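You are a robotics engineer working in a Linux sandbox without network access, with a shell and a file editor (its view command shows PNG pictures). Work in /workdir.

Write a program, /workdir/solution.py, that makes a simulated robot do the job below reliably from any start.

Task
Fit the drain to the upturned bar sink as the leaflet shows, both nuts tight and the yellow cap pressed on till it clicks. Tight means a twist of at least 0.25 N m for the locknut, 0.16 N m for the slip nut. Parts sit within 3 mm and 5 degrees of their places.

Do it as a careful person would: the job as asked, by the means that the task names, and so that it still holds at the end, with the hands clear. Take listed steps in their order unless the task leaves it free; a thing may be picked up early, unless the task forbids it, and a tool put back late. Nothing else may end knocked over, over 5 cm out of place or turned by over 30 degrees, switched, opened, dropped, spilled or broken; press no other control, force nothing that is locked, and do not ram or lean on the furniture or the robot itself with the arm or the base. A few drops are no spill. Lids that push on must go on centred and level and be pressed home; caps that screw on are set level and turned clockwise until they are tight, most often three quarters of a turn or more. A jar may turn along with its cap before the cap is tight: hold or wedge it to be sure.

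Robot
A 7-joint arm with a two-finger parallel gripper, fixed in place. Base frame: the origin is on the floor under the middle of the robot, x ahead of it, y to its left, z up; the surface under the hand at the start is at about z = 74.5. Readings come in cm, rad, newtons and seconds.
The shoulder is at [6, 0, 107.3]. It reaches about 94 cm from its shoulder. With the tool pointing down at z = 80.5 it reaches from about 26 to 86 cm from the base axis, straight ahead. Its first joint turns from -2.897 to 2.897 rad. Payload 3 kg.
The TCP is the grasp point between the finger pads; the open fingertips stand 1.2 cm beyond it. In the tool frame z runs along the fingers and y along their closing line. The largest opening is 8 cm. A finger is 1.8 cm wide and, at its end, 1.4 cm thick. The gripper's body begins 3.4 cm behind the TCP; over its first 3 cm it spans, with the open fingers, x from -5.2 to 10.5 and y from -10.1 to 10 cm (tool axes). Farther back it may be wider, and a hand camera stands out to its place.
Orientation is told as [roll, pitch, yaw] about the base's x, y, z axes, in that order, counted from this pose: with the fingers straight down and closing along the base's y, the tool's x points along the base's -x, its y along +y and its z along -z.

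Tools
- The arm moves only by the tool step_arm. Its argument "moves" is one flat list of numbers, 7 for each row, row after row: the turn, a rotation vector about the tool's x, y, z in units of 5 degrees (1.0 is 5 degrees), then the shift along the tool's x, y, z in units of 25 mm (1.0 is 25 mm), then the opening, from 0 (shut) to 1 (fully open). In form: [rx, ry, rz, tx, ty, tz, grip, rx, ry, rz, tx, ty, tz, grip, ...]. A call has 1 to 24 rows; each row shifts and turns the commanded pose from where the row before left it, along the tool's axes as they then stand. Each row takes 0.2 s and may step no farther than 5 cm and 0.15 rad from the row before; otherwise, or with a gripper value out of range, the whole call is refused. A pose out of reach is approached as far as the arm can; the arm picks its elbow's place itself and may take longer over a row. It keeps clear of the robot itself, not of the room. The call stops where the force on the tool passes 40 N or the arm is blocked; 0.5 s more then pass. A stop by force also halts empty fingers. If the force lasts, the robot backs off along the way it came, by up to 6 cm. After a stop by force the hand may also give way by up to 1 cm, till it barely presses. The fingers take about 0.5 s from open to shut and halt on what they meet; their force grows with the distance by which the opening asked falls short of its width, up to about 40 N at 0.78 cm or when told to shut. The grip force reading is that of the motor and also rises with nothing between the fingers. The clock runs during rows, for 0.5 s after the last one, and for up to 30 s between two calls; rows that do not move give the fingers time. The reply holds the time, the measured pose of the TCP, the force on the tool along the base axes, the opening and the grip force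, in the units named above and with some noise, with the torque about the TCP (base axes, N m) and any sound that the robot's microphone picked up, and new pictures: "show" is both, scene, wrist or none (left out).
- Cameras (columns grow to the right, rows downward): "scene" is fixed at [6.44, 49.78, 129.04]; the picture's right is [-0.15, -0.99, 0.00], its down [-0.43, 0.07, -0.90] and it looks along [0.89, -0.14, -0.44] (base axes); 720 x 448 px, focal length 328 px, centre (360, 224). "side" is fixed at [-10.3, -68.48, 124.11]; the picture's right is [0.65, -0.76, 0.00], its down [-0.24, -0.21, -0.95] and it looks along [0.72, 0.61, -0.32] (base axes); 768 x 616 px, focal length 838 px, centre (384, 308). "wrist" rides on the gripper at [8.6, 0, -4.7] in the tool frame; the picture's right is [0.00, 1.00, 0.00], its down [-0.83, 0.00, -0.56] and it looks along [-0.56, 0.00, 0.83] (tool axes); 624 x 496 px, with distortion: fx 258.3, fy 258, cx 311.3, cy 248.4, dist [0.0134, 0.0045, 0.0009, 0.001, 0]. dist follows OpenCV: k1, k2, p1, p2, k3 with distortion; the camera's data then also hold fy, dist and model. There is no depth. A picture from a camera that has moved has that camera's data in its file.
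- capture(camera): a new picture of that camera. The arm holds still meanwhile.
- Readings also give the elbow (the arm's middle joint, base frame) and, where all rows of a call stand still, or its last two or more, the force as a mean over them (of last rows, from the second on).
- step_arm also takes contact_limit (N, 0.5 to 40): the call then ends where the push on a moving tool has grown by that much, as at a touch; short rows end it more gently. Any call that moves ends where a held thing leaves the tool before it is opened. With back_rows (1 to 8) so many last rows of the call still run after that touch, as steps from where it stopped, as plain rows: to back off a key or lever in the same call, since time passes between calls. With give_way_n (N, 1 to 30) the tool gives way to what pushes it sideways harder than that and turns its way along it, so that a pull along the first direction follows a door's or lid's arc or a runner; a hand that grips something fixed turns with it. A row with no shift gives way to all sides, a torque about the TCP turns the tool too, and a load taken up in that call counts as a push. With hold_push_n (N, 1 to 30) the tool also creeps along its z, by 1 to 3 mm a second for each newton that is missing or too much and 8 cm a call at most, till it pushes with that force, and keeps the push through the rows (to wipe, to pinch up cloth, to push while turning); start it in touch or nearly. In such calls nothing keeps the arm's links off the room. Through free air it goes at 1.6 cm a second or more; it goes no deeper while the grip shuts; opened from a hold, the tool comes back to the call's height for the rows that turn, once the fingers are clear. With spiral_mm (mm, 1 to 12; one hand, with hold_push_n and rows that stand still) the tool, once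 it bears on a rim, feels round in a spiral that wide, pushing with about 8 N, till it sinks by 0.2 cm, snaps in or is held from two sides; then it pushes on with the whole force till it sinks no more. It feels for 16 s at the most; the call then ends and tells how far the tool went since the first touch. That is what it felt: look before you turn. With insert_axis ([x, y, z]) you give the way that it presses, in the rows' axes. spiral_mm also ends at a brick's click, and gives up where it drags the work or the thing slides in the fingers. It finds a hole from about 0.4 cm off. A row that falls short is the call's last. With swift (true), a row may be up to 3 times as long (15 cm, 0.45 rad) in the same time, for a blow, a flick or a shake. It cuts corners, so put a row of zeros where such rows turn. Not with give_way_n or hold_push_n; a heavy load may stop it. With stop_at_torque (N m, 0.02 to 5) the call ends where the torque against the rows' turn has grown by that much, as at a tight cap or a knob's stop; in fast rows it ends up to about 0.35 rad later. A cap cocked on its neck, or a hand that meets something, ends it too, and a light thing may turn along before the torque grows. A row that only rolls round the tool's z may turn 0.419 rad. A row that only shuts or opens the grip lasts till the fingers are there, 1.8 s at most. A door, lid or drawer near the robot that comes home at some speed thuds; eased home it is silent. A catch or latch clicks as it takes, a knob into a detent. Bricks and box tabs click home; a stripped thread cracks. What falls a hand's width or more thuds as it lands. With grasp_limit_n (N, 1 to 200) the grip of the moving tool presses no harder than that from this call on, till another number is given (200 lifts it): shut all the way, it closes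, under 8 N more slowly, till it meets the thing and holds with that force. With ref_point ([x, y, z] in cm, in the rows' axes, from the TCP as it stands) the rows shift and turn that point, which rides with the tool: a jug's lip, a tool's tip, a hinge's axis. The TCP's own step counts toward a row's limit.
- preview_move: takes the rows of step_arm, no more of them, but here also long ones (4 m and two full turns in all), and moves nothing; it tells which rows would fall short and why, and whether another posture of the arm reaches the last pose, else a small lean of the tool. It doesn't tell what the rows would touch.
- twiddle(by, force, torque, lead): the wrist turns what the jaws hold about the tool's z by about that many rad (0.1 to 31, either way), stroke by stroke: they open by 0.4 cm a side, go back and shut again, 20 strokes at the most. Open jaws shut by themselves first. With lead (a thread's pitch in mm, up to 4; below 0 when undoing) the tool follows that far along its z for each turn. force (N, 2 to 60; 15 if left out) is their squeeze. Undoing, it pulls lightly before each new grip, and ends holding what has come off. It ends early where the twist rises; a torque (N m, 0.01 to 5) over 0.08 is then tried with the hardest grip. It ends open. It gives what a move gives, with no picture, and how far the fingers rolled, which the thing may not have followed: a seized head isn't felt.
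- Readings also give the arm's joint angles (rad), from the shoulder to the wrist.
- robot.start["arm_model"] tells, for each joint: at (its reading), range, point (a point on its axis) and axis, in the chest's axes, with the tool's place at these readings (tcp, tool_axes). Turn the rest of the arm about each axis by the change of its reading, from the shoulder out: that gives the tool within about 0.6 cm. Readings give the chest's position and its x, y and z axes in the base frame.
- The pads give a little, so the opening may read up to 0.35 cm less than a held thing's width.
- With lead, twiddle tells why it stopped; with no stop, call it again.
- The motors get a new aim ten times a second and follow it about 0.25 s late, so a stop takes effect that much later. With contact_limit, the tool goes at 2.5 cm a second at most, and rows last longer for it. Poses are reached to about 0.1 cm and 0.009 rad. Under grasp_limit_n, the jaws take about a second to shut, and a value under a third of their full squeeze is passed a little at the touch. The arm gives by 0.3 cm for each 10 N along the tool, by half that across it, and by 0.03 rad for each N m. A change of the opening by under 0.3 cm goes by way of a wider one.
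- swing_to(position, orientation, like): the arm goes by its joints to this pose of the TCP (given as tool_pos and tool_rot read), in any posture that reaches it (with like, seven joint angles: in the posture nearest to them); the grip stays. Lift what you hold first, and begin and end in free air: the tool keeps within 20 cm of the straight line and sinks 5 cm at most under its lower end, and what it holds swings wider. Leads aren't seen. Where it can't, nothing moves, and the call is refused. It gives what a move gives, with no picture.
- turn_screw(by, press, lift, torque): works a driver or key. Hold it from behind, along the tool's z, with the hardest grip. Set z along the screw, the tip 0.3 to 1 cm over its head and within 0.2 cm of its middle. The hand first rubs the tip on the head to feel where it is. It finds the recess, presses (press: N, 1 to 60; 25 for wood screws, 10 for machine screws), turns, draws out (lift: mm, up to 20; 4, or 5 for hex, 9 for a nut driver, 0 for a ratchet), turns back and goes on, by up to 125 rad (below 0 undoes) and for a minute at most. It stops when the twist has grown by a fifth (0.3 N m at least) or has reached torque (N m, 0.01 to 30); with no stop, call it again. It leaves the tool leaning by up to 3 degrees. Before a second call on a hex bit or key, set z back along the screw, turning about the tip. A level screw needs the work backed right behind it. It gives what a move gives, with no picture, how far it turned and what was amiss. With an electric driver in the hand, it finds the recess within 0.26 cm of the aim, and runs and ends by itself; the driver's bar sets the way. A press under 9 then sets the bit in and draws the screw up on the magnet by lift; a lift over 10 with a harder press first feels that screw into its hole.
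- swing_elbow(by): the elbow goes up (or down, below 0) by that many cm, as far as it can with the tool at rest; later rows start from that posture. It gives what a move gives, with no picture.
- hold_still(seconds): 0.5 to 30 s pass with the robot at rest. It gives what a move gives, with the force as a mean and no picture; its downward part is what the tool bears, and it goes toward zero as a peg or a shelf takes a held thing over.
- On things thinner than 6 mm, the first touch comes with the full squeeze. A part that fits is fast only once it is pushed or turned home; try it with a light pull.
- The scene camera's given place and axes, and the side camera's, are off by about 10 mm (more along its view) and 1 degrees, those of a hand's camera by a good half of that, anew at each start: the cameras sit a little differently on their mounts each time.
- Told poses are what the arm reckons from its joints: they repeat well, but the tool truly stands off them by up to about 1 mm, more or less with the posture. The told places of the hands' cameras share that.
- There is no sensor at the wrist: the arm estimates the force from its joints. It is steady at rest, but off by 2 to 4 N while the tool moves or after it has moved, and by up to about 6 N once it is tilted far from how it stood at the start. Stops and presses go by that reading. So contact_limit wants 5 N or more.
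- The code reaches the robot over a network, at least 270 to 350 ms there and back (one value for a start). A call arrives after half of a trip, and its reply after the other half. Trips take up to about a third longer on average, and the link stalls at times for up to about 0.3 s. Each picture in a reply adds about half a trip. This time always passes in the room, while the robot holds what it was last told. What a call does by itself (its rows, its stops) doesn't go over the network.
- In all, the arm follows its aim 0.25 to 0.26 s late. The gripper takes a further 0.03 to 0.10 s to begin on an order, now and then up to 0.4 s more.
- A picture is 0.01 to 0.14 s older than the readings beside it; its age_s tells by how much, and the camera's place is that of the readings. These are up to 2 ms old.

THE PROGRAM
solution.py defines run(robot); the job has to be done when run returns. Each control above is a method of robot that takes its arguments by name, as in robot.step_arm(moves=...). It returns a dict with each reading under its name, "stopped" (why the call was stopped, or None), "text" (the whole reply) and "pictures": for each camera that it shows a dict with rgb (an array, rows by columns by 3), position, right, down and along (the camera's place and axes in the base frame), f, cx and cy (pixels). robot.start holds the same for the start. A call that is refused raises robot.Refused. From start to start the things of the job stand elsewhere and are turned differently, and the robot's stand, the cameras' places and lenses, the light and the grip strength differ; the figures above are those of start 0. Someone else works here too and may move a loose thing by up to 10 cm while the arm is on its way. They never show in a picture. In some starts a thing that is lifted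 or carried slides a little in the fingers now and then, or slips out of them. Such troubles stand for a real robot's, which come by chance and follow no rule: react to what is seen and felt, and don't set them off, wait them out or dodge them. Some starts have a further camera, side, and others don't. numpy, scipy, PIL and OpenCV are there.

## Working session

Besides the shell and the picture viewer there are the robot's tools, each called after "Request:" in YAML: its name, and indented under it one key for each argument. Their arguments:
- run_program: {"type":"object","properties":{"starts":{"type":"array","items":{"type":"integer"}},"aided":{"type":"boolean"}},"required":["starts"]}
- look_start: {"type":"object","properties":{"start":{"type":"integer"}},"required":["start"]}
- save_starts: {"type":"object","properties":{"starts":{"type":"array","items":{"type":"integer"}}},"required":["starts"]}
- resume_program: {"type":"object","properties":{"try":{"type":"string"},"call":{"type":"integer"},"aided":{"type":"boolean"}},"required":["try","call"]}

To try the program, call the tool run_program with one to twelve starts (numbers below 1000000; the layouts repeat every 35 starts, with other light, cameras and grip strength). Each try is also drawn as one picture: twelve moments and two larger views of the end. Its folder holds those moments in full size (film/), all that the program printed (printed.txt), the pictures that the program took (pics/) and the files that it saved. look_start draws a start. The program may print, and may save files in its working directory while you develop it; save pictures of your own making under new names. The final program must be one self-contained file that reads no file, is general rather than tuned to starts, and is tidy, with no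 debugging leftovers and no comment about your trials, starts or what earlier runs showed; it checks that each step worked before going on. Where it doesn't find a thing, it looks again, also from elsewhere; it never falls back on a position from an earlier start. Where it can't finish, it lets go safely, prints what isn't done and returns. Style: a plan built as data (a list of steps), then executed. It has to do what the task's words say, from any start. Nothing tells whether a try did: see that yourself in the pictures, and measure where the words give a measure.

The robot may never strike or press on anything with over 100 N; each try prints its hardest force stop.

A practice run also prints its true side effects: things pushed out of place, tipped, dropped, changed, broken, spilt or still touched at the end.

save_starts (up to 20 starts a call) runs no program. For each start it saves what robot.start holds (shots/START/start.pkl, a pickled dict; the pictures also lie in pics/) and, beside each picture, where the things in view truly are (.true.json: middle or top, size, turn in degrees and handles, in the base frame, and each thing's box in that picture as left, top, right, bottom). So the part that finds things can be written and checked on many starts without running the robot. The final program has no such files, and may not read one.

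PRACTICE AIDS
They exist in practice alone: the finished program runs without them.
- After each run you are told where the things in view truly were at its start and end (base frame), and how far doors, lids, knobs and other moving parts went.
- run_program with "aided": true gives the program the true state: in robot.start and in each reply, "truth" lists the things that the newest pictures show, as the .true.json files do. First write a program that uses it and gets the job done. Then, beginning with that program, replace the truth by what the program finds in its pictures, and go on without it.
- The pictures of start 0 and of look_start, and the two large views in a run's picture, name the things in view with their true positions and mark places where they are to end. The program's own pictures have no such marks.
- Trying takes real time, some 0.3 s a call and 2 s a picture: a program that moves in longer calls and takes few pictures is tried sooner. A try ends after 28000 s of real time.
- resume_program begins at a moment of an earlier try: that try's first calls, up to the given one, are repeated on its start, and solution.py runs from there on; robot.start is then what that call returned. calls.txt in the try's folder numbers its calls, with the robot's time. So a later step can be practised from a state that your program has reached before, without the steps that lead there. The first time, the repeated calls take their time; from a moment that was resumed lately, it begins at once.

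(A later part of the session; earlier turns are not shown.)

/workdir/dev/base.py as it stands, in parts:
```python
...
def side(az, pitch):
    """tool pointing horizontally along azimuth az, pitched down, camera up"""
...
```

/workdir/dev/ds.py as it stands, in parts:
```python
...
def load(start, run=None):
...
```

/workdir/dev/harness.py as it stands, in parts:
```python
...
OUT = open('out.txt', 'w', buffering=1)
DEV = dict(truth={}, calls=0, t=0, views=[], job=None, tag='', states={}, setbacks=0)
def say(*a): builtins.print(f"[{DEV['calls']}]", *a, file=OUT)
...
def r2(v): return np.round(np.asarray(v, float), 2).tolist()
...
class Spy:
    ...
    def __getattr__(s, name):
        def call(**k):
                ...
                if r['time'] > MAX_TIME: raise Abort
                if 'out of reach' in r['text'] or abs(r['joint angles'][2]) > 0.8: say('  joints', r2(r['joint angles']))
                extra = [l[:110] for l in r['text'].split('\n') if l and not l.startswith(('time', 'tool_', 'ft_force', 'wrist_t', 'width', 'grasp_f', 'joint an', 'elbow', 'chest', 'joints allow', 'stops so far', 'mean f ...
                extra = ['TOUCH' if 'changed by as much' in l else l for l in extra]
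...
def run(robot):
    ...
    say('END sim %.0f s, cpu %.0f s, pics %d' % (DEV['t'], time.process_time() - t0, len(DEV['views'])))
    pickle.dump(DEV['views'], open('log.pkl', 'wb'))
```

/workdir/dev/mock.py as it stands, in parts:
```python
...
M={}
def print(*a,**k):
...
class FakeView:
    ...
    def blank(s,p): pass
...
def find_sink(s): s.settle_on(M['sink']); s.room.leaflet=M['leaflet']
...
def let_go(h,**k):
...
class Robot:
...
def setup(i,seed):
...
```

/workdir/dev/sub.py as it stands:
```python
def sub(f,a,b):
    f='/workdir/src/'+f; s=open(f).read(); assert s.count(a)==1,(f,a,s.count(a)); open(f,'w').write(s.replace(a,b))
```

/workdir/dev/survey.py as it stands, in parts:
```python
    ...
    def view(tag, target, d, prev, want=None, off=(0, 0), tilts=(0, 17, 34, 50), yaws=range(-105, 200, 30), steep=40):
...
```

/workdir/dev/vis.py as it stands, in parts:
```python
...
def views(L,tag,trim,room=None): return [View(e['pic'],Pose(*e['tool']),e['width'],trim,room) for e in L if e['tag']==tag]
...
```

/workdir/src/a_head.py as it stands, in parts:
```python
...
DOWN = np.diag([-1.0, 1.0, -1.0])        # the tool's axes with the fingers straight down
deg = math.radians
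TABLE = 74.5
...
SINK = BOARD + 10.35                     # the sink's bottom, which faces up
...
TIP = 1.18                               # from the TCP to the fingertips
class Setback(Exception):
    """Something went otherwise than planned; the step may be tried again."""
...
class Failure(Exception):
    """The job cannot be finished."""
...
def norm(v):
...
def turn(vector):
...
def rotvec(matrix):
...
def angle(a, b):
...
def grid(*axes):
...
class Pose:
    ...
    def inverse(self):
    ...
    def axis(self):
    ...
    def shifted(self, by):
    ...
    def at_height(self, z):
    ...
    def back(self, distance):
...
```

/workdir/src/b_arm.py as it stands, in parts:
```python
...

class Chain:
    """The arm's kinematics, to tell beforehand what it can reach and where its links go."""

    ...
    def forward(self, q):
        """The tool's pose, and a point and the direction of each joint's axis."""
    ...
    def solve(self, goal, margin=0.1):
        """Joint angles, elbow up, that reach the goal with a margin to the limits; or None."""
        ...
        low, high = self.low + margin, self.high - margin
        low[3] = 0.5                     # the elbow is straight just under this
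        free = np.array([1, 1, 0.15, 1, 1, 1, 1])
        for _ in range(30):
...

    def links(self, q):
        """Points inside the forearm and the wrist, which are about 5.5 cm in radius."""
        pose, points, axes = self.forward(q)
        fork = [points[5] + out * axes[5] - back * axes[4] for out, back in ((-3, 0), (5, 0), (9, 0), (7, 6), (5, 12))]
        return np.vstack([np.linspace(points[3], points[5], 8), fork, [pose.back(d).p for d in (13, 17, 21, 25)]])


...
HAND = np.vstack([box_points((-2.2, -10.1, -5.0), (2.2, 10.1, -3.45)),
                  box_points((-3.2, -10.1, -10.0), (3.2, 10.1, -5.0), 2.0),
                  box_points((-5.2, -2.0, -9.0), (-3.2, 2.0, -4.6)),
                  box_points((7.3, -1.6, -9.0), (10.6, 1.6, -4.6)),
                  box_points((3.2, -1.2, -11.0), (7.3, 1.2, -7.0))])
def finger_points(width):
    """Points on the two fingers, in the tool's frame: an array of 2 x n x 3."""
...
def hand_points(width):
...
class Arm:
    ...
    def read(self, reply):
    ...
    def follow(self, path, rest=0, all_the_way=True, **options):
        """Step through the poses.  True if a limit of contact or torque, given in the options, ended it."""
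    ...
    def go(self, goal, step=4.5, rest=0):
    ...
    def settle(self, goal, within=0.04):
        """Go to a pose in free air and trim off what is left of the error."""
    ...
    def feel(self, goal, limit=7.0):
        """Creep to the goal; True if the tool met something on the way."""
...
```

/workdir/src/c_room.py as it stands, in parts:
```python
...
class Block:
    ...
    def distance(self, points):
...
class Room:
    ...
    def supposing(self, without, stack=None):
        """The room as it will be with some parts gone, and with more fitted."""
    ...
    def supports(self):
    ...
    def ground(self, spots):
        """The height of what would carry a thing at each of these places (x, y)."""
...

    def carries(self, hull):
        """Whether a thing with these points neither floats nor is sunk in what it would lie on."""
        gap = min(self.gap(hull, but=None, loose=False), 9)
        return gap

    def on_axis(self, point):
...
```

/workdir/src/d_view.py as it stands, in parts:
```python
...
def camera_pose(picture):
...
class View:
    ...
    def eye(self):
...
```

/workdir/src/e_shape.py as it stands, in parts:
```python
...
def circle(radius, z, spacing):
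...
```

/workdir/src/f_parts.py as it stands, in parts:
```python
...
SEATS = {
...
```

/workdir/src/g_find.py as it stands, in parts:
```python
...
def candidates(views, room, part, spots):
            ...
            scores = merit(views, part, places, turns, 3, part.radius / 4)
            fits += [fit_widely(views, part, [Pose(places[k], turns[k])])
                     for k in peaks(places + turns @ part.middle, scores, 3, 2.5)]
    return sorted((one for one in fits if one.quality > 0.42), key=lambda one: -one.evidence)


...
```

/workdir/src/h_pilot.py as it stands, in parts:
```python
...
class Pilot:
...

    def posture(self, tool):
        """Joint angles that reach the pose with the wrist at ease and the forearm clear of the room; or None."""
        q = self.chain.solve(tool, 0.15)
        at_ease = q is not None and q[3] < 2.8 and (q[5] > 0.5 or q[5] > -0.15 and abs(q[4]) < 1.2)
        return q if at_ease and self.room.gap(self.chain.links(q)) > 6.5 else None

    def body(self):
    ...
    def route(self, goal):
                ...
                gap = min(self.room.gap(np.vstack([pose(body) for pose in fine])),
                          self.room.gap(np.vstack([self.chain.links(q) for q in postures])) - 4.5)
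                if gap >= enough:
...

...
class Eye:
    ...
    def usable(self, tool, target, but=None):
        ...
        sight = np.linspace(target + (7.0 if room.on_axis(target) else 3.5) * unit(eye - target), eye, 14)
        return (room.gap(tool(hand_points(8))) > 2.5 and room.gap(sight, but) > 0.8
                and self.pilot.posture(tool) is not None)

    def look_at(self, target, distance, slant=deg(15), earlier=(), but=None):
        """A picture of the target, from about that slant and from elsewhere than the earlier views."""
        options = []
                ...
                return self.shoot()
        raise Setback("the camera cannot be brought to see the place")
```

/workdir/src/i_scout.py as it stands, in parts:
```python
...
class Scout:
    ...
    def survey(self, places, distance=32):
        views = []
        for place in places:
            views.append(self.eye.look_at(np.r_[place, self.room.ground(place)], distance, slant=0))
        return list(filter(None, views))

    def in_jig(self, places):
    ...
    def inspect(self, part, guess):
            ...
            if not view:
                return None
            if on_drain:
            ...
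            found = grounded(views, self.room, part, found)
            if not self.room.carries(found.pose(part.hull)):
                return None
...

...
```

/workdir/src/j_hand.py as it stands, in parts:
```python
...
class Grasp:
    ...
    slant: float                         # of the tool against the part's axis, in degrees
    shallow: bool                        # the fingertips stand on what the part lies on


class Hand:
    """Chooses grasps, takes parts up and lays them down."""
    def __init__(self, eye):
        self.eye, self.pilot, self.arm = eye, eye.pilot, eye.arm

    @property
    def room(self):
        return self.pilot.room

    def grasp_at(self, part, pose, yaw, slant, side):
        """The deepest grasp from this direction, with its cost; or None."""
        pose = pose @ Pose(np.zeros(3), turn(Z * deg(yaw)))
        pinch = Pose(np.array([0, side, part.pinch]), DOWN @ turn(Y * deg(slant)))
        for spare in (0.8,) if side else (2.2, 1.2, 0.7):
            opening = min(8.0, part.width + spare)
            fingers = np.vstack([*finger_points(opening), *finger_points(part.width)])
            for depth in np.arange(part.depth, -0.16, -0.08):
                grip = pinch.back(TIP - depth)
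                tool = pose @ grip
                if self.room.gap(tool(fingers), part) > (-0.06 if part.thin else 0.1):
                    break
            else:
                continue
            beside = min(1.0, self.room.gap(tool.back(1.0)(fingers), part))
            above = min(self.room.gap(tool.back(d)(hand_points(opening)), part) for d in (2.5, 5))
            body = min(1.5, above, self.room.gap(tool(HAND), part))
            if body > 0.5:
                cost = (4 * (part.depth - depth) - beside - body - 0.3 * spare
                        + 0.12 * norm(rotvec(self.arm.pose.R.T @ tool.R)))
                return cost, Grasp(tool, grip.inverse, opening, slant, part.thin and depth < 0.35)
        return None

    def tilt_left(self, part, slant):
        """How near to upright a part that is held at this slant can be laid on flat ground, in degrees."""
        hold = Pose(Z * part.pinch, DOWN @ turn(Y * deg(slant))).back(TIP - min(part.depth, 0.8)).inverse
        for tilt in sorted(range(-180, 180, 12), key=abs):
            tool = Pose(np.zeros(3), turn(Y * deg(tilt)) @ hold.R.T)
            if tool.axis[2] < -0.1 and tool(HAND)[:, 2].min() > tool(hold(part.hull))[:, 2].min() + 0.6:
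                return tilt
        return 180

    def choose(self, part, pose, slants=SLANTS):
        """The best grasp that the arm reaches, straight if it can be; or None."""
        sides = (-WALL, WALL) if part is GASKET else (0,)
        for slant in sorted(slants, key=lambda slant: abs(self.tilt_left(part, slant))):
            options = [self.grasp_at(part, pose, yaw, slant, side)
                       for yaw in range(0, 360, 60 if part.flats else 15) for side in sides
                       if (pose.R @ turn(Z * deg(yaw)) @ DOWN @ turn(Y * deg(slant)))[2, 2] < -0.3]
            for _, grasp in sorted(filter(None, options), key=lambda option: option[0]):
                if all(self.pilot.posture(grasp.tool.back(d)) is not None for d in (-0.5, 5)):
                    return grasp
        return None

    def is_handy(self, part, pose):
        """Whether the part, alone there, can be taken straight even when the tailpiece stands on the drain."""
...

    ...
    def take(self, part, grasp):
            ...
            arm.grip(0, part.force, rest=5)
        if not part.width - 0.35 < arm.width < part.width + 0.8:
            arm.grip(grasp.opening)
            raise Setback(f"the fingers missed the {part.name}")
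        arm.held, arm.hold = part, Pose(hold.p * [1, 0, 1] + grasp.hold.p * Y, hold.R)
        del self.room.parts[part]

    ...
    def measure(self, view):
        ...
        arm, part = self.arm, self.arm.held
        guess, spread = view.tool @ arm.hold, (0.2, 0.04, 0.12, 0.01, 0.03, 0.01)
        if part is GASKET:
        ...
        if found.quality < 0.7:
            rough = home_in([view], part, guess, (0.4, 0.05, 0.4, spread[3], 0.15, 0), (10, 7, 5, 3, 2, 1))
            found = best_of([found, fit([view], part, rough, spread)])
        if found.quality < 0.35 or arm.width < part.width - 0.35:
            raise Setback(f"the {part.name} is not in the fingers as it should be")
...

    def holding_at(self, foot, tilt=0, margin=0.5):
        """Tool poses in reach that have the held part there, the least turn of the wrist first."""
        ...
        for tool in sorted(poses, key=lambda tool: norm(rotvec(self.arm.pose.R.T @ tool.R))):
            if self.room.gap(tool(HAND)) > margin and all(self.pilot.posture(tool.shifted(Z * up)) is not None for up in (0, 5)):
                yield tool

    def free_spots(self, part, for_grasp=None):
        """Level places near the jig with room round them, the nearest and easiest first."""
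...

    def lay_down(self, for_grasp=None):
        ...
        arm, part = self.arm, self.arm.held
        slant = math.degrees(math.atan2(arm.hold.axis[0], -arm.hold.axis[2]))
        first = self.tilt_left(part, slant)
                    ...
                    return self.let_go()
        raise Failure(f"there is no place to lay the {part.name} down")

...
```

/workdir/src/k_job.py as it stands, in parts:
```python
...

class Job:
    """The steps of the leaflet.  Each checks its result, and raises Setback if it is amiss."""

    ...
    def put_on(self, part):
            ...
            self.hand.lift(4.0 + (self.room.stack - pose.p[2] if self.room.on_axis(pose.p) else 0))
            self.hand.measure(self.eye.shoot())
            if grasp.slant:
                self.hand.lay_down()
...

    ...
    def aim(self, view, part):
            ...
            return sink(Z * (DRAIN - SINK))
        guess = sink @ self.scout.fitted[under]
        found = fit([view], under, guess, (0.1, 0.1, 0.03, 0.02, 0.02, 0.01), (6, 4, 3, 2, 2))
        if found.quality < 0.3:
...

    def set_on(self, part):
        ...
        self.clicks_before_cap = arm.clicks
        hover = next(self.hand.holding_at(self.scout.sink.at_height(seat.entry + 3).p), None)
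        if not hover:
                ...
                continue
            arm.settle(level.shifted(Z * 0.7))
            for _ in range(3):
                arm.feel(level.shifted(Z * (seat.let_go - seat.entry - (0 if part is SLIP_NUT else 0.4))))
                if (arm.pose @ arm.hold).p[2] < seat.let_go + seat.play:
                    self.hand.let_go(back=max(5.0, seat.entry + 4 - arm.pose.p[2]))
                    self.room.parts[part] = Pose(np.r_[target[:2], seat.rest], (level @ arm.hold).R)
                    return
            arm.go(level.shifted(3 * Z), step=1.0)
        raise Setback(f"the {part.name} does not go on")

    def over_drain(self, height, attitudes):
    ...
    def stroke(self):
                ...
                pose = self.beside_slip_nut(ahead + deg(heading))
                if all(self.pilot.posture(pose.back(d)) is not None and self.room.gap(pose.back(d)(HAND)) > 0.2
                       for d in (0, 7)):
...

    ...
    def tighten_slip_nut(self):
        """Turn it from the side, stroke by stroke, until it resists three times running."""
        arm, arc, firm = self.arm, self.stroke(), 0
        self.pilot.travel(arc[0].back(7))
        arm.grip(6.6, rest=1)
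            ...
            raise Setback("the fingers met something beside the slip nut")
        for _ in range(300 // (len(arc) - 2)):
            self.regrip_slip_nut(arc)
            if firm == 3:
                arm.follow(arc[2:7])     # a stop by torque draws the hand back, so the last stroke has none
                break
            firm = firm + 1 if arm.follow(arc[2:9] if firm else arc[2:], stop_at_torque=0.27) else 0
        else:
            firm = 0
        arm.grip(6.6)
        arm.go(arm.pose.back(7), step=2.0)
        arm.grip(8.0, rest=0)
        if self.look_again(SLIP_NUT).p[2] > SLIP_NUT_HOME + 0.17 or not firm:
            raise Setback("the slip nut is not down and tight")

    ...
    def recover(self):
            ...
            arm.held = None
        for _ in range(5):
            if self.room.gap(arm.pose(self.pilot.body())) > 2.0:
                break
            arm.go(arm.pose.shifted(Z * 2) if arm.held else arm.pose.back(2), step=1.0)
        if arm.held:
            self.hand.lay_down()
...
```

```bash
cd /workdir/dev; python3 - <<'EOF'
from sub import sub
sub('c_room.py','''    def carries(self, hull):
        """Whether a thing with these points neither floats nor is sunk in what it would lie on."""
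        gap = min(self.gap(hull, but=None, loose=False), 9)
        return gap
''','''    def could_carry(self, points):
        """Whether a thing with these points neither floats nor is sunk, and is no drawing on the leaflet."""
        gap = np.min([points[:, 2] - TABLE] + [block.distance(points) for block in self.supports()])
        u, v, _ = self.leaflet.inverse(points.mean(0))
        return -1.3 < gap < 2.0 and not (u > 19 and v > 8)
''')
sub('i_scout.py','self.room.carries(found.pose(part.hull))','self.room.could_carry(found.pose(part.hull))')
sub('g_find.py','''            fits += [fit_widely(views, part, [Pose(places[k], turns[k])])
                     for k in peaks(places + turns @ part.middle, scores, 3, 2.5)]
    return sorted((one for one in fits if one.quality > 0.42), key=lambda one: -one.evidence)
''','''            for k in peaks(places + turns @ part.middle, scores, 3, 2.5):
                found = fit_widely(views, part, [Pose(places[k], turns[k])])
                if found.quality > 0.42 and room.could_carry(found.pose(part.hull)):
                    fits.append(found)
    return sorted(fits, key=lambda one: -one.evidence)
''')
sub('i_scout.py','''        views = []
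        for place in places:
            views.append(self.eye.look_at(np.r_[place, self.room.ground(place)], distance, slant=0))
        return list(filter(None, views))
''','''        views = (self.eye.look_at(np.r_[place, self.room.ground(place)], distance, slant=0) for place in places)
        return list(filter(None, views))
''')
# ---- pilot
sub('h_pilot.py','''        """A picture of the target, from about that slant and from elsewhere than the earlier views."""''',
 '''        """A picture of the target, from about that slant and from elsewhere than the earlier views; or None."""''')
sub('h_pilot.py','''        raise Setback("the camera cannot be brought to see the place")''','''        return None''')
sub('h_pilot.py','''    def posture(self, tool):
        """Joint angles that reach the pose with the wrist at ease and the forearm clear of the room; or None."""
        q = self.chain.solve(tool, 0.15)
        at_ease = q is not None and q[3] < 2.8 and (q[5] > 0.5 or q[5] > -0.15 and abs(q[4]) < 1.2)
        return q if at_ease and self.room.gap(self.chain.links(q)) > 6.5 else None
''','''    def reaches(self, tool, clear=7.0):
        """Whether the arm takes the pose with its wrist at ease and its links that far from the room."""
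        q = self.chain.solve(tool, 0.15)
        return (q is not None and q[3] < 2.8 and (q[5] > 0.5 or q[5] > -0.15 and abs(q[4]) < 1.2)
                and self.room.gap(self.chain.links(q)) > clear)
''')
sub('h_pilot.py','''        return (room.gap(tool(hand_points(8))) > 2.5 and room.gap(sight, but) > 0.8
                and self.pilot.posture(tool) is not None)''','''        return room.gap(tool(hand_points(8))) > 2.5 and room.gap(sight, but) > 0.8 and self.pilot.reaches(tool, 10.0)''')
sub('j_hand.py','self.pilot.posture(grasp.tool.back(d)) is not None for d','self.pilot.reaches(grasp.tool.back(d)) for d')
sub('j_hand.py','self.pilot.posture(tool.shifted(Z * up)) is not None for up','self.pilot.reaches(tool.shifted(Z * up)) for up')
sub('k_job.py','self.pilot.posture(tool.shifted(Z * up)) is not None for up','self.pilot.reaches(tool.shifted(Z * up)) for up')
sub('k_job.py','self.pilot.posture(pose.back(d)) is not None and','self.pilot.reaches(pose.back(d)) and')
# ---- hold
sub('j_hand.py','''        self.eye, self.pilot, self.arm = eye, eye.pilot, eye.arm

    @property''','''        self.eye, self.pilot, self.arm = eye, eye.pilot, eye.arm
        self.gripped = None              # the hold when the fingers shut, or after the part last slid

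    @property''')
sub('j_hand.py','''        arm.held, arm.hold = part, Pose(hold.p * [1, 0, 1] + grasp.hold.p * Y, hold.R)
''','''        self.gripped = Pose(hold.p * [1, 0, 1] + grasp.hold.p * Y, hold.R)
        arm.held, arm.hold = part, self.gripped
''')
sub('j_hand.py','guess, spread = view.tool @ arm.hold, (0.2','guess, spread = view.tool @ self.gripped, (0.2')
sub('j_hand.py','''            rough = home_in([view], part, guess, (0.4, 0.05, 0.4, spread[3], 0.15, 0), (10, 7, 5, 3, 2, 1))
            found = best_of([found, fit([view], part, rough, spread)])
        if found.quality < 0.35 or''','''            rough = home_in([view], part, guess, (0.4, 0.05, 0.4, spread[3], 0.2, 0), (10, 7, 5, 3, 2, 1))
            slid = fit([view], part, rough, spread)
            if slid.quality > found.quality + 0.2:
                found, self.gripped = slid, view.tool.inverse @ slid.pose
        if found.quality < 0.35 or''')
# ---- job
sub('k_job.py','''        guess = sink @ self.scout.fitted[under]
''','''        if SLIP_NUT in self.scout.fitted:
            view.blank((sink @ self.scout.fitted[SLIP_NUT])(SLIP_NUT.hull))
        guess = sink @ self.scout.fitted[under].at_height(SEATS[under].rest - SINK)
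''')
sub('k_job.py','''            arm.settle(level.shifted(Z * 0.7))
            for _ in range(3):
                arm.feel(level.shifted(Z * (seat.let_go - seat.entry - (0 if part is SLIP_NUT else 0.4))))
                if (arm.pose @ arm.hold).p[2] < seat.let_go + seat.play:
                    self.hand.let_go(back=max(5.0, seat.entry + 4 - arm.pose.p[2]))
                    self.room.parts[part] = Pose(np.r_[target[:2], seat.rest], (level @ arm.hold).R)
                    return
            arm.go(level.shifted(3 * Z), step=1.0)
        raise Setback(f"the {part.name} does not go on")
''','''            if self.lower(part, level):
                self.hand.let_go(back=max(5.0, seat.entry + 4 - arm.pose.p[2]))
                self.room.parts[part] = Pose(np.r_[target[:2], seat.rest], (level @ arm.hold).R)
                return
            arm.go(level.shifted(3 * Z), step=1.0)
        raise Setback(f"the {part.name} does not go on")

    def lower(self, part, level):
        """Lower the held part to where it is let go; if it catches, lift it and try a little to the side."""
        arm, seat = self.arm, SEATS[part]
        height = level.p[2] + 0.7
        for hop in HOPS:
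            tool = level @ Pose(np.r_[hop, 0])
            arm.settle(tool.at_height(height))
            arm.feel(tool.shifted(Z * (seat.let_go - seat.entry - (0 if part is SLIP_NUT else 0.4))))
            if (arm.pose @ arm.hold).p[2] < seat.let_go + seat.play:
                return True
            height = arm.pose.p[2] + 0.5
        return False
''')
sub('k_job.py','''class Job:
''','''HOPS = ((0, 0), (0, 0), (0.12, 0), (-0.12, 0), (0, 0.12), (0, -0.12), (0.24, 0), (-0.24, 0))


class Job:
''')
sub('k_job.py','''        """Turn it from the side, stroke by stroke, until it resists three times running."""
        arm, arc, firm = self.arm, self.stroke(), 0
''','''        """Turn it from the side, stroke by stroke, until it has resisted in three strokes of five."""
        arm, arc, resisted, tight = self.arm, self.stroke(), [], False
''')
sub('k_job.py','''        for _ in range(300 // (len(arc) - 2)):
            self.regrip_slip_nut(arc)
            if firm == 3:
                arm.follow(arc[2:7])     # a stop by torque draws the hand back, so the last stroke has none
                break
            firm = firm + 1 if arm.follow(arc[2:9] if firm else arc[2:], stop_at_torque=0.27) else 0
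        else:
            firm = 0
''','''        while not tight and len(resisted) * (len(arc) - 2) < 360:
            self.regrip_slip_nut(arc)
            tight = sum(resisted[-5:]) >= 3
            if tight:
                arm.follow(arc[2:10])    # a stop by torque draws the hand back, so the last stroke has none
            else:
                resisted.append(arm.follow(arc[2:9] if any(resisted[-2:]) else arc[2:], stop_at_torque=0.27))
''')
sub('k_job.py','> SLIP_NUT_HOME + 0.17 or not firm:','> SLIP_NUT_HOME + 0.17 or not tight:')
sub('k_job.py','''        for _ in range(5):
            if self.room.gap(arm.pose(self.pilot.body())) > 2.0:
                break
            arm.go(arm.pose.shifted(Z * 2) if arm.held else arm.pose.back(2), step=1.0)
''','''        for _ in range(6):
            leaning = self.room.gap(arm.chain.links(arm.joints)) < 7.0
            if self.room.gap(arm.pose(self.pilot.body())) > 2.0 and not leaning:
                break
            arm.go(arm.pose.shifted(Z * 2) if arm.held or leaning else arm.pose.back(2), step=1.0)
''')
EOF
grep -n "posture" ../src/*.py harness.py mock.py | grep -v postures
python3 - <<'EOF'
p='/workdir/dev/harness.py'; s=open(p).read()
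s=s.replace("""                if 'out of reach' in r['text'] or abs(r['joint angles'][2]) > 0.8: say('  joints', r2(r['joint angles']))
""","""                job = DEV['job']; q = np.array(r['joint angles']); DEV['joints'].append((DEV['calls'], q, r['tool_pos'], r['tool_rot']))
                if job and job.room and job.room.gap(job.arm.chain.links(q)) < 7.5 or 'out of reach' in r['text']: say('  LINKGAP %.1f' % (job.room.gap(job.arm.chain.links(q)) if job.room else 99), r2(q))
""").replace("states={}, setbacks=0)","states={}, setbacks=0, joints=[])").replace("""    pickle.dump(DEV['views'], open('log.pkl', 'wb'))""","""    pickle.dump(DEV['views'], open('log.pkl', 'wb')); pickle.dump(DEV['joints'], open('joints.pkl', 'wb'))""")
open(p,'w').write(s)
EOF
cd ..; dev/mk $(seq 0 34)
```

```text
../src/h_pilot.py:79:        """Go up high and take a plain posture there, with all joints far from their ends."""
0  . | 450s pics 66 noik 0 cpu 12
1  cap/36 laid [ -2. -20.] t0 gasks gask fric lock wash tail/-60 laid [-18. -28.] t12 tail slip cap | 522s pics 75 noik 2 cpu 21
2  slip/24n laid [ -8. -22.] t0 . | 487s pics 70 noik 0 cpu 18
3  slip/-48 laid [-18. -16.] t24 slip laid [-18. -16.] t0 . | 515s pics 74 noik 0 cpu 22
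4  gasks gask frics lock wash tail slip cap | 427s pics 66 noik 0 cpu 12
5  . | 450s pics 66 noik 0 cpu 12
6  gasks gask fric lock tail laid [-20. -28.] t0 wash/24 laid [-18. -16.] t0 wash tail slip/48 laid [ -8. -22.] t12 slip cap | 562s pics 88 noik 0 cpu 45
7  gasks gask fric lock wash/12 laid [-10. -18.] t0 wash tail/12 laid [-20. -10.] t0 tail slip cap | 482s pics 76 noik 0 cpu 15
8  cap/-12 laid [ -8. -20.] t0 gasks gask fric lock wash tail/36 laid [-18. -28.] t0 tail [Setback (put the slip nut on): the slip nut lies where the hand cannot take] FAIL | 411s pics 66 noik 0 cpu 88
9  cap/-12 laid [ -8. -18.] t0 . | 484s pics 70 noik 0 cpu 14
10  . | 429s pics 66 noik 0 cpu 12
11  slip/48 laid [-20.   6.] t12 cap/-12 laid [-20. -12.] t0 . | 476s pics 74 noik 0 cpu 24
12  gasks gask fric lock wash/12 laid [-18. -20.] t0 wash tail slip cap | 474s pics 71 noik 0 cpu 14
13  slip laid [  2. -20.] t0 gasks gask fric lock wash/12 laid [-18. -22.] t0 wash tail slip cap | 492s pics 75 noik 0 cpu 15
14  cap/12 laid [ -0. -22.] t0 . | 450s pics 70 noik 0 cpu 15
15  gasks gask fric lock wash/-12 laid [ -4. -20.] t0 wash tail slip cap | 487s pics 71 noik 0 cpu 15
16  cap/12 laid [ -0. -26.] t0 gasks gask fric/24 laid [-18.  20.] t0 frics lock wash tail slip cap | 494s pics 75 noik 0 cpu 17
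17  . | 432s pics 66 noik 0 cpu 12
18  cap/12 laid [  6. -20.] t0 gasks gask fric [Setback (put the locknut on): the locknut lies where the hand cannot take i] FAIL | 179s pics 31 noik 0 cpu 10
19  tail laid [-18. -28.] t0 slip/12 laid [  2. -26.] t0 gasks gask fric lock wash/-12 laid [-20.  -4.] t0 wash tail slip cap | 542s pics 81 noik 0 cpu 29
20  gasks gask fric lock/12n laid [-20.  28.] t0 lock wash tail slip [Setback (put the cap on): the yellow cap lies where the hand cannot take it] FAIL | 426s pics 71 noik 0 cpu 40
21  slip laid [  6. -22.] t0 . | 441s pics 70 noik 0 cpu 12
22  slip/-12 laid [-20.  -0.] t0 cap/-24 laid [ -4. -26.] t0 . | 540s pics 74 noik 0 cpu 25
23  cap laid [ -0. -20.] t0 . | 490s pics 70 noik 0 cpu 14
24  cap/24 laid [ -2. -26.] t0 gasks gask fric lock wash/-12 laid [-18. -16.] t0 wash tail slip cap | 533s pics 75 noik 0 cpu 16
25  cap/-12 laid [ -0. -18.] t0 gasks gask fric lock wash/-12 laid [-20.  -4.] t0 wash tail slip cap | 511s pics 75 noik 0 cpu 20
26  . | 452s pics 66 noik 0 cpu 13
27  slip laid [ -8. -20.] t0 . | 445s pics 70 noik 0 cpu 13
28  . | 471s pics 66 noik 0 cpu 13
29  cap/12 laid [-18. -16.] t0 . | 456s pics 70 noik 0 cpu 15
30  slip/12 laid [ -8. -20.] t0 cap/-12 laid [-20.  -8.] t0 gasks gask fric lock wash/12 laid [-18. -28.] t0 wash [Setback (stand the tailpiece on): the tailpiece lies where the hand cannot ] FAIL | 361s pics 57 noik 0 cpu 21
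31  gasks gask fric lock wash/12 laid [-20.  14.] t0 wash tail/60 laid [-18. -16.] t0 tail slip cap | 505s pics 76 noik 0 cpu 14
32  . | 410s pics 66 noik 0 cpu 11
33  gasks gask fric lock wash tail/12 laid [ -2. -22.] t0 tail slip cap | 463s pics 71 noik 0 cpu 13
34  . | 415s pics 66 noik 0 cpu 11
```

```bash
cd /workdir
cat > /tmp/t5.py <<'EOF'
__name__='x'; exec(open('/workdir/dev/mock.py').read())
for i in range(35):
    setup(i,0); st=pickle.load(open(f'/workdir/shots/{i}/start.pkl','rb')); ch=Chain(st); jig=M['sink'].at_height(0)
    row=[]
    for p,pose in M['true'].items():
        d=norm(pose(p.middle)-ch.shoulder)
        if d>84: row.append('%s %.1f jig%s t%.0f z%.1f'%(p.name.split()[0 if p is SLIP_NUT else -1],d,jig.inverse(pose(p.middle))[:2].round(1),math.degrees(angle(pose.axis,Z)),pose(p.middle)[2]))
    if row: builtins.print(i,'sh',ch.shoulder.round(1),'in jig',jig.inverse(ch.shoulder)[:2].round(),'leaf',jig.inverse(M['leaflet']([17.4,31,0]))[:2].round(),' | '.join(row))
st=pickle.load(open(f'/workdir/shots/0/start.pkl','rb')); ch=Chain(st); builtins.print(ch.low,ch.high); builtins.print(ch.points.round(1),ch.axes.round(2),ch.at, ch.tool.p)
EOF
python3 /tmp/t5.py
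```

```text
1 sh [  6.   -0.  107.3] in jig [-68.  -2.] leaf [18. 31.] cap 87.5 jig[ 12.9 -16.1] t0 z76.5 | tailpiece 85.1 jig[  3.1 -37.7] t90 z76.3
2 sh [  6.   -0.  107.3] in jig [-73.  -2.] leaf [17. 36.] washer 84.1 jig[  3.7 -18.5] t0 z76.3 | slip 88.8 jig[  3.5 -34.7] t0 z75.4
3 sh [  6.    0.  107.3] in jig [-68.  -2.] leaf [18. 31.] slip 91.2 jig[ 14.5 -26.6] t22 z76.2
5 sh [  6.   -0.  107.3] in jig [-66.  -8.] leaf [17. 29.] locknut 84.3 jig[ 2.5 30. ] t0 z76.2
6 sh [  6.   -0.  107.3] in jig [-73.  -2.] leaf [18. 32.] slip 94.2 jig[ 10.5 -33.3] t15 z76.0
7 sh [  6.    0.  107.3] in jig [-73.  -2.] leaf [17. 31.] washer 88.6 jig[  1.4 -38.6] t0 z75.1
8 sh [  6.    0.  107.3] in jig [-73.  -2.] leaf [17. 28.] washer 84.0 jig[  0.5 -29.3] t0 z76.3 | slip 92.5 jig[ 13.3 -16.5] t0 z76.6 | tailpiece 93.2 jig[ 12.3 -28.9] t0 z79.9
9 sh [  6.   -0.  107.3] in jig [-68.   3.] leaf [16. 28.] cap 87.8 jig[ 11.1 -20.5] t0 z76.5
14 sh [  6.    0.  107.3] in jig [-61.   7.] leaf [18. 37.] cap 85.2 jig[  7.6 -32.7] t22 z76.0
16 sh [  6.   -0.  107.3] in jig [-68. -22.] leaf [17. 31.] ring 86.7 jig[ 2.  18.9] t0 z76.6 | cap 84.1 jig[  9.8 -31.7] t29 z76.2
17 sh [  6.   -0.  107.3] in jig [-61.   2.] leaf [17. 31.] slip 85.0 jig[ 11.7 -29.6] t0 z76.6
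18 sh [  6.    0.  107.3] in jig [-68.  -2.] leaf [19. 32.] cap 86.2 jig[ 10.9 -19.6] t0 z76.5 | locknut 87.7 jig[11.2 20.1] t0 z76.2
19 sh [  6.    0.  107.3] in jig [-68.  -2.] leaf [17. 31.] slip 87.3 jig[ 10.2 -27.1] t0 z76.6
20 sh [  6.    0.  107.3] in jig [-73.  -7.] leaf [17. 34.] ring 84.9 jig[ 2. 19.] t0 z76.6 | cap 93.6 jig[ 12.5 -30.7] t0 z76.5
24 sh [  6.    0.  107.3] in jig [-73.  -7.] leaf [17. 31.] ring 85.0 jig[ 2. 19.] t0 z76.6 | cap 90.0 jig[  8.6 -30.4] t0 z76.5
26 sh [  6.    0.  107.3] in jig [-61.  -8.] leaf [17. 33.] locknut 84.3 jig[ 1.9 38. ] t0 z75.0
29 sh [  6.    0.  107.3] in jig [-56.  12.] leaf [18. 23.] washer 85.3 jig[ 13.4 -26.6] t0 z76.3
30 sh [  6.    0.  107.3] in jig [-73.   8.] leaf [17. 34.] slip 87.3 jig[  3.7 -21.1] t0 z76.6 | tailpiece 94.4 jig[ 13.3 -19.9] t0 z79.9
33 sh [  6.   -0.  107.3] in jig [-68.  -7.] leaf [18. 28.] tailpiece 85.2 jig[ 11.7 -21.2] t0 z79.9
[-2.86234 -1.72788 -2.86234  0.10472 -2.86234 -0.57596 -3.64774] [2.86234 1.72788 2.86234 3.03687 2.86234 3.12414 2.07694]
[[  6.   -0.  107.3]
 [  6.   -0.  107.3]
 [  1.2  -3.6 138.3]
 [  7.6   1.3 139.9]
 [ 39.   24.8 137.9]
 [ 39.   24.8 137.9]
 [ 46.1  30.1 127.2]] [[ 0.    0.    1.  ]
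 [-0.59  0.81  0.  ]
 [-0.15 -0.11  0.98]
 [-0.6   0.8  -0.  ]
 [ 0.77  0.58 -0.26]
 [-0.6   0.8   0.  ]
 [-0.   -0.   -1.  ]] [ 0.63251 -0.19111  0.01047  2.02528  0.00227  1.30917  0.6428 ] [ 46.05  30.06 117.15]
```

```bash
cd /workdir; cat > /tmp/t6.py <<'EOF'
exec(open('/workdir/dev/state.py').read())
ims=[]
for i in range(35):
    st=pickle.load(open(f'/workdir/shots/{i}/start.pkl','rb'))
    if 'side' not in st['pictures']: continue
    ch=Chain(st); q=np.array(st['joint angles']); pic=st['pictures']['side']; im=np.ascontiguousarray(pic['rgb'][...,::-1]); E=camera_pose(pic)
    pose,points,axes=ch.forward(q)
    fork=[points[5] + out * axes[5] - back * axes[4] for out, back in ((0,0),(4,0),(8,0),(6.5,6),(4,12))]
    P=np.vstack([np.linspace(points[3], points[5], 8), fork, [pose.back(d).p for d in (13, 17, 21, 25)]])
    l=E.inverse(P); px=l[:,:2]/l[:,2:]*pic['f']+[pic['cx'],pic['cy']]
    if px[:,1].min()<40: continue
    for p,z in zip(px,l[:,2]): cv2.circle(im,tuple(p.round().astype(int).tolist()),int(5.5*pic['f']/z),(0,255,0),1)
    c=px[7].astype(int); ims.append(cv2.resize(cv2.getRectSubPix(im,(380,260),(float(c[0]-50),float(c[1]+30))),None,fx=2,fy=2)); print(i,E.p.round())
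    if len(ims)==4: break
im=np.vstack([np.hstack(ims[i:i+2]) for i in range(0,len(ims)-1,2)]); cv2.imwrite('/tmp/m.png',im); print(im.shape)
EOF
python3 /tmp/t6.py
```

```text
3 [  43. -111.  144.]
4 [-32.  91. 146.]
32 [-31. 158. 141.]
(520, 1520, 3)
```

View /tmp/m.png

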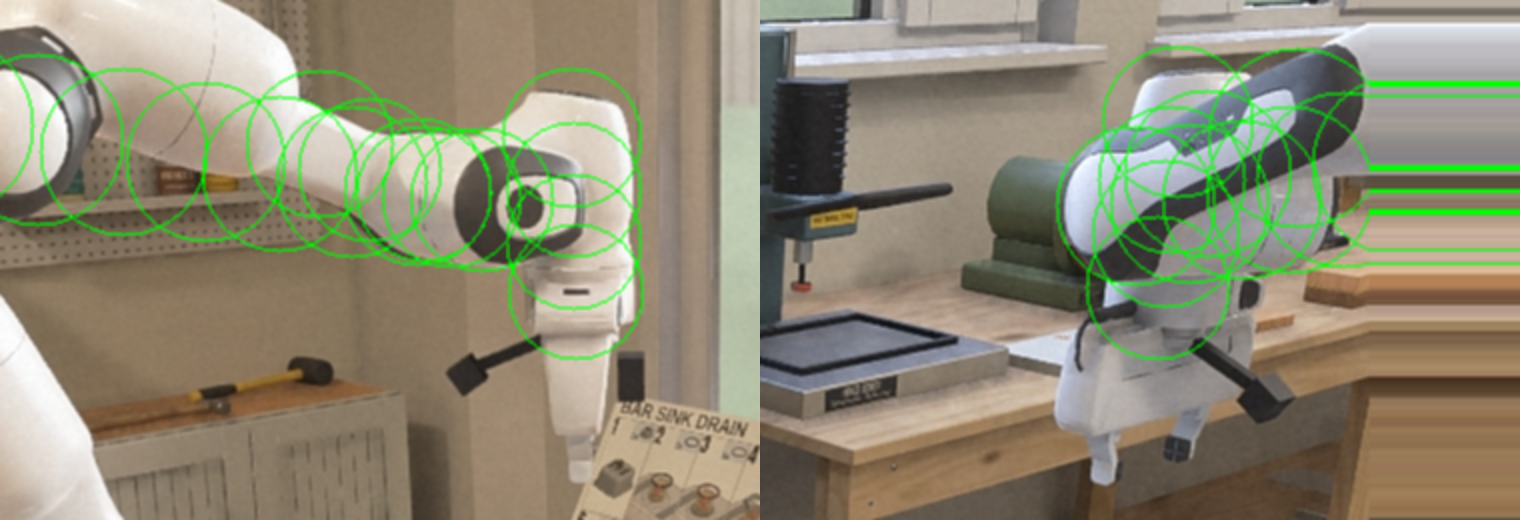

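```bash
cd /workdir/dev; python3 - <<'EOF'
from sub import sub
sub('b_arm.py','''        fork = [points[5] + out * axes[5] - back * axes[4] for out, back in ((-3, 0), (5, 0), (9, 0), (7, 6), (5, 12))]
''','''        fork = [points[5] + out * axes[5] - back * axes[4] for out, back in ((4, 0), (8, 0), (6.5, 6), (4, 12))]
''')
p='/workdir/dev/mock.py'; s=open(p).read()
s=s.replace("""    note=''
""","""        if 3<t['tilt']<60:
            opts=[turn(Rj@[math.cos(w),math.sin(w),0]*deg(t['tilt']))@att for w in np.radians(np.arange(0,360,15))]
            att=min(opts,key=lambda a:lowered(room,part,np.array([t['centre'][:2]]),a)[0]); true[part]=Pose(np.array(t['centre'])-att@part.middle,att)
    note=''
""")
open(p,'w').write(s)
EOF
cd ..; cat > /tmp/t7.py <<'EOF'
__name__='x'; exec(open('/workdir/dev/mock.py').read())
print=builtins.print
for i,part in ((3,SLIP_NUT),(6,SLIP_NUT),(8,SLIP_NUT),(8,TAILPIECE),(18,LOCKNUT),(20,CAP),(30,TAILPIECE),(24,CAP),(2,SLIP_NUT)):
    setup(i,0); job=Job(Robot(pickle.load(open(f'/workdir/shots/{i}/start.pkl','rb')))); find_sink(job.scout); job.room.parts=dict(M['true'])
    pose=M['true'][part]; ch=job.arm.chain; out=[]
    if part.flats: part2=replace(part,flats=False)
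    for slant in range(-48,73,6):
        for yaw in range(0,360,10):
            if (pose.R @ turn(Z * deg(yaw)) @ DOWN @ turn(Y * deg(slant)))[2, 2] > -0.3: continue
            p0=pose@Pose(Z*part.pinch,turn(Z*deg(yaw))@DOWN@turn(Y*deg(slant)))
            if ch.solve(p0.back(1.4),0.15) is None: continue
            g=job.hand.grasp_at(part,pose,yaw,slant,0)
            if not g: continue
            q=ch.solve(g[1].tool,0.15)
            if q is None: continue
            out.append((min(job.room.gap(ch.links(q))-5.5,8.9*(q[3]-.467)**2*2,job.room.gap(g[1].tool(HAND),part)*2),slant,yaw,q[3],job.room.gap(ch.links(q)),job.room.gap(g[1].tool(HAND),part),TIP-g[1].hold(Z*part.pinch)[2],g[1].opening))
    print(i,part.name,'t%.0f'%math.degrees(angle(pose.axis,Z)),len(out),*['| s%d y%d q4 %.2f link %.1f body %.1f depth %.2f o%.1f'%o[1:] for o in sorted(out)[::-1][:2]])
EOF
python3 /tmp/t7.py
```

```text
3 slip nut t22 28 | s66 y130 q4 0.98 link 10.7 body 0.9 depth -0.03 o7.0 | s60 y140 q4 0.77 link 11.2 body 1.3 depth 0.21 o7.0
6 slip nut t16 4 | s42 y160 q4 0.72 link 6.6 body 1.6 depth -0.11 o5.5 | s42 y150 q4 0.68 link 6.8 body 2.0 depth -0.03 o6.0
8 slip nut t0 0
8 tailpiece t0 65 | s48 y10 q4 0.86 link 8.1 body 5.1 depth 1.18 o5.3 | s-48 y190 q4 0.86 link 8.1 body 2.0 depth 1.18 o5.3
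18 locknut t0 21 | s36 y90 q4 1.04 link 11.8 body 2.1 depth -0.10 o7.9 | s30 y90 q4 1.01 link 12.4 body 1.9 depth -0.02 o7.9
20 yellow cap t31 8 | s60 y130 q4 0.81 link 8.4 body 1.6 depth -0.11 o6.0 | s66 y120 q4 0.78 link 7.7 body 1.4 depth 0.21 o6.0
30 tailpiece t0 1 | s42 y90 q4 0.52 link 3.9 body 1.0 depth 1.18 o5.3
24 yellow cap t0 73 | s24 y340 q4 1.01 link 10.7 body 3.7 depth 0.37 o6.0 | s36 y10 q4 1.01 link 12.2 body 2.3 depth 0.21 o6.0
2 slip nut t0 14 | s36 y120 q4 0.92 link 12.3 body 2.3 depth -0.11 o6.0 | s42 y120 q4 0.95 link 11.4 body 1.8 depth -0.11 o6.0
```

```bash
cd /workdir/dev; python3 - <<'EOF'
from sub import sub
sub('h_pilot.py','''    def reaches(self, tool, clear=7.0):
        """Whether the arm takes the pose with its wrist at ease and its links that far from the room."""
        q = self.chain.solve(tool, 0.15)
        return (q is not None and q[3] < 2.8 and (q[5] > 0.5 or q[5] > -0.15 and abs(q[4]) < 1.2)
                and self.room.gap(self.chain.links(q)) > clear)
''','''    def leeway(self, tool):
        """What the arm has to spare at this pose, in reach and between its links and the room; 0 if nothing."""
        q = self.chain.solve(tool, 0.15)
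        if q is None or q[3] > 2.8 or q[5] < (-0.15 if abs(q[4]) < 1.2 else 0.5):
            return 0.0
        return min(18 * (q[3] - STRAIGHT) ** 2, self.room.gap(self.chain.links(q)) - LINK)

    def reaches(self, *poses):
        return all(self.leeway(tool) > 1.3 for tool in poses)
''')
sub('h_pilot.py','for q in postures])) - 4.5)','for q in postures])) - LINK)')
sub('h_pilot.py','room.gap(sight, but) > 0.8 and self.pilot.reaches(tool, 10.0)','room.gap(sight, but) > 0.8 and self.pilot.leeway(tool) > 4.0')
sub('b_arm.py','''class Chain:
''','''STRAIGHT = 0.467                         # the fourth joint's angle with the arm at full stretch
LINK = 5.5                               # the radius of the forearm and the wrist


class Chain:
''')
sub('b_arm.py','''        low[3] = 0.5                     # the elbow is straight just under this
''','''        low[3] = STRAIGHT + 0.05
''')
sub('b_arm.py','''"""Points inside the forearm and the wrist, which are about 5.5 cm in radius."""''','''"""Points along the middle of the forearm and the wrist."""''')
sub('k_job.py','self.room.gap(arm.chain.links(arm.joints)) < 7.0','self.room.gap(arm.chain.links(arm.joints)) < LINK + 1.5')
sub('k_job.py','if all(self.pilot.reaches(tool.shifted(Z * up)) for up in (0, 5)):','if self.pilot.reaches(tool, tool.shifted(Z * 5)):')
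sub('k_job.py','''                if all(self.pilot.reaches(pose.back(d)) and self.room.gap(pose.back(d)(HAND)) > 0.2
                       for d in (0, 7)):
''','''                if self.pilot.reaches(pose, pose.back(7)) and self.room.gap(pose(HAND)) > 0.2:
''')
sub('k_job.py','''            self.hand.measure(self.eye.shoot())
            if grasp.slant:''','''            if grasp.slant:''')
s=open('/workdir/src/j_hand.py').read()
a=s.index('    def grasp_at('); b=s.index('    def tilt_left(')
s=s[:a]+'''    def grasp_at(self, part, pose, yaw, slant, side):
        """The deepest grasp from this direction, with its cost; or None."""
        pinch = Pose(np.array([0, side, part.pinch]), DOWN @ turn(Y * deg(slant)))
        pinch = pose @ Pose(np.zeros(3), turn(Z * deg(yaw))) @ pinch
        if pinch.axis[2] > -0.3 or not self.pilot.leeway(pinch.back(TIP)):
            return None
        for spare in (0.8,) if side else (2.2, 1.2, 0.7):
            opening = min(8.0, part.width + spare)
            fingers = np.vstack([*finger_points(opening), *finger_points(part.width)])
            for depth in np.arange(part.depth, -0.16, -0.08):
                tool = pinch.back(TIP - depth)
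                if self.room.gap(tool(fingers), part) > (-0.06 if part.thin else 0.1):
                    break
            else:
                continue
            beside = min(1.0, self.room.gap(tool.back(1.0)(fingers), part))
            above = min(self.room.gap(tool.back(d)(hand_points(opening)), part) for d in (2.5, 5))
            body = min(1.5, above, self.room.gap(tool(HAND), part))
            if body > 0.5:
                leeway = min(4.0, self.pilot.leeway(tool), self.pilot.leeway(tool.back(5)))
                cost = (4 * (part.depth - depth) - beside - body - 0.3 * spare + 3 / max(leeway, 0.1)
                        + 0.12 * norm(rotvec(self.arm.pose.R.T @ tool.R)))
                alike = pose @ Pose(np.zeros(3), turn(Z * deg(60 * round(yaw / 60) if part.flats else yaw)))
                return Grasp(tool, tool.inverse @ alike, opening, slant, part.thin and depth < 0.35, leeway, cost)
        return None

    def best_grasp(self, part, pose, yaws, slants, leeway):
        sides = (-WALL, WALL) if part is GASKET else (0,)
        grasps = filter(None, (self.grasp_at(part, pose, *way) for way in grid(yaws, slants, sides)))
        return min((grasp for grasp in grasps if grasp.leeway > leeway), key=lambda grasp: grasp.cost, default=None)

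'''+s[b:]
s=s.replace('''"""The deepest grasp from this direction, with its cost; or None."""''','''"""The deepest grasp from this direction, or None."""''')
a=s.index('    def choose('); b=s.index('    def is_handy(')
s=s[:a]+'''    def choose(self, part, pose, slants=SLANTS):
        """The best grasp that the arm reaches, straight if it can be; or None."""
        for slant in sorted(slants, key=lambda slant: abs(self.tilt_left(part, slant))):
            grasp = self.best_grasp(part, pose, range(0, 360, 60 if part.flats else 15), [slant], 1.3)
            if grasp:
                return grasp
        if part is GASKET or slants is not SLANTS:
            return None
        by_the_tips = replace(part, pinch=max(part.pinch, part.height - 0.9), depth=0.1, width=2 * part.radius)
        with self.room.supposing(without=[part]):
            return self.best_grasp(by_the_tips, pose, range(0, 360, 10), range(6, 73, 6), 0.7)

'''+s[b:]
s=s.replace('''    shallow: bool                        # the fingertips stand on what the part lies on
''','''    shallow: bool                        # the fingertips stand on what the part lies on
    leeway: float
    cost: float
''')
s=s.replace("if not part.width - 0.35 < arm.width < part.width + 0.8:","if not part.width - 0.35 < arm.width < part.width + 1.0:")
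a=s.index('    def holding_at('); b=s.index('    def free_spots(')
s=s[:a]+'''    @property
    def slant(self):
        """Of the tool against the held part's axis, in degrees."""
        return math.degrees(math.atan2(self.arm.hold.axis[0], -self.arm.hold.axis[2]))

    def holding_at(self, foot, tilt=0):
        """A tool pose in reach that has the held part there, with little turn of the wrist; or None."""
        attitudes = [turn(Z * deg(yaw)) @ DOWN @ turn(Y * deg(self.slant + tilt)) for yaw in range(0, 360, 15)]
        for attitude in sorted(attitudes, key=lambda attitude: norm(rotvec(self.arm.pose.R.T @ attitude))):
            tool = Pose(foot - attitude @ self.arm.hold.p, attitude)
            if self.room.gap(tool(HAND)) > 0.5 and self.pilot.reaches(tool, tool.shifted(Z * 5)):
                return tool
        return None

'''+s[b:]
a=s.index("        slant = math.degrees(math.atan2(arm.hold.axis[0]"); b=s.index('        raise Failure(f"there is no place')
s=s[:a]+'''        first, more = self.tilt_left(part, self.slant), -math.copysign(12, self.slant)
        for tilt in (first, first + more, first + 2 * more):
            lowest = (part.hull @ turn(Y * deg(tilt)).T)[:, 2].min()
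            for spot in self.free_spots(part, for_grasp)[:40]:
                tool = self.holding_at(spot - Z * lowest, tilt)
                if tool and self.is_handy(part, Pose(spot)):
                    self.pilot.travel(tool.shifted(Z * 4))
                    with suppress(Setback):
                        self.measure(self.eye.shoot())
                    points = np.vstack([arm.hold(part.hull), *finger_points(arm.width)])
                    goal = arm.pose.shifted(Z * (spot[2] - arm.pose(points)[:, 2].min()))
                    arm.go(goal.shifted(Z * 0.8), step=1.5)
                    arm.feel(goal.shifted(-Z * 0.15))
                    return self.let_go()
'''+s[b:]
s=s.replace('''        hold = Pose(Z * part.pinch, DOWN @ turn(Y * deg(slant))).back(TIP - min(part.depth, 0.8)).inverse
        for tilt in sorted(range(-180, 180, 12), key=abs):
            tool = Pose(np.zeros(3), turn(Y * deg(tilt)) @ hold.R.T)
''','''        hold = Pose(Z * part.pinch, DOWN @ turn(Y * deg(slant))).back(TIP - min(part.depth, 0.8)).inverse
        for tilt in sorted(range(-180, 180, 12), key=abs):
            tool = Pose(np.zeros(3), DOWN @ turn(Y * deg(slant + tilt)))
''')
open('/workdir/src/j_hand.py','w').write(s)
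sub('k_job.py','hover = next(self.hand.holding_at(self.scout.sink.at_height(seat.entry + 3).p), None)','hover = self.hand.holding_at(self.scout.sink.at_height(seat.entry + 3).p)')
EOF
python3 - <<'EOF'
import numpy as np, cv2
DOWN=np.diag([-1.,1,-1]); t=lambda v: cv2.Rodrigues(np.array(v,float))[0]
print(np.allclose(t([0,.3,0])@DOWN@t([0,.5,0]), DOWN@t([0,.8,0])))
EOF
```

```text
True
```

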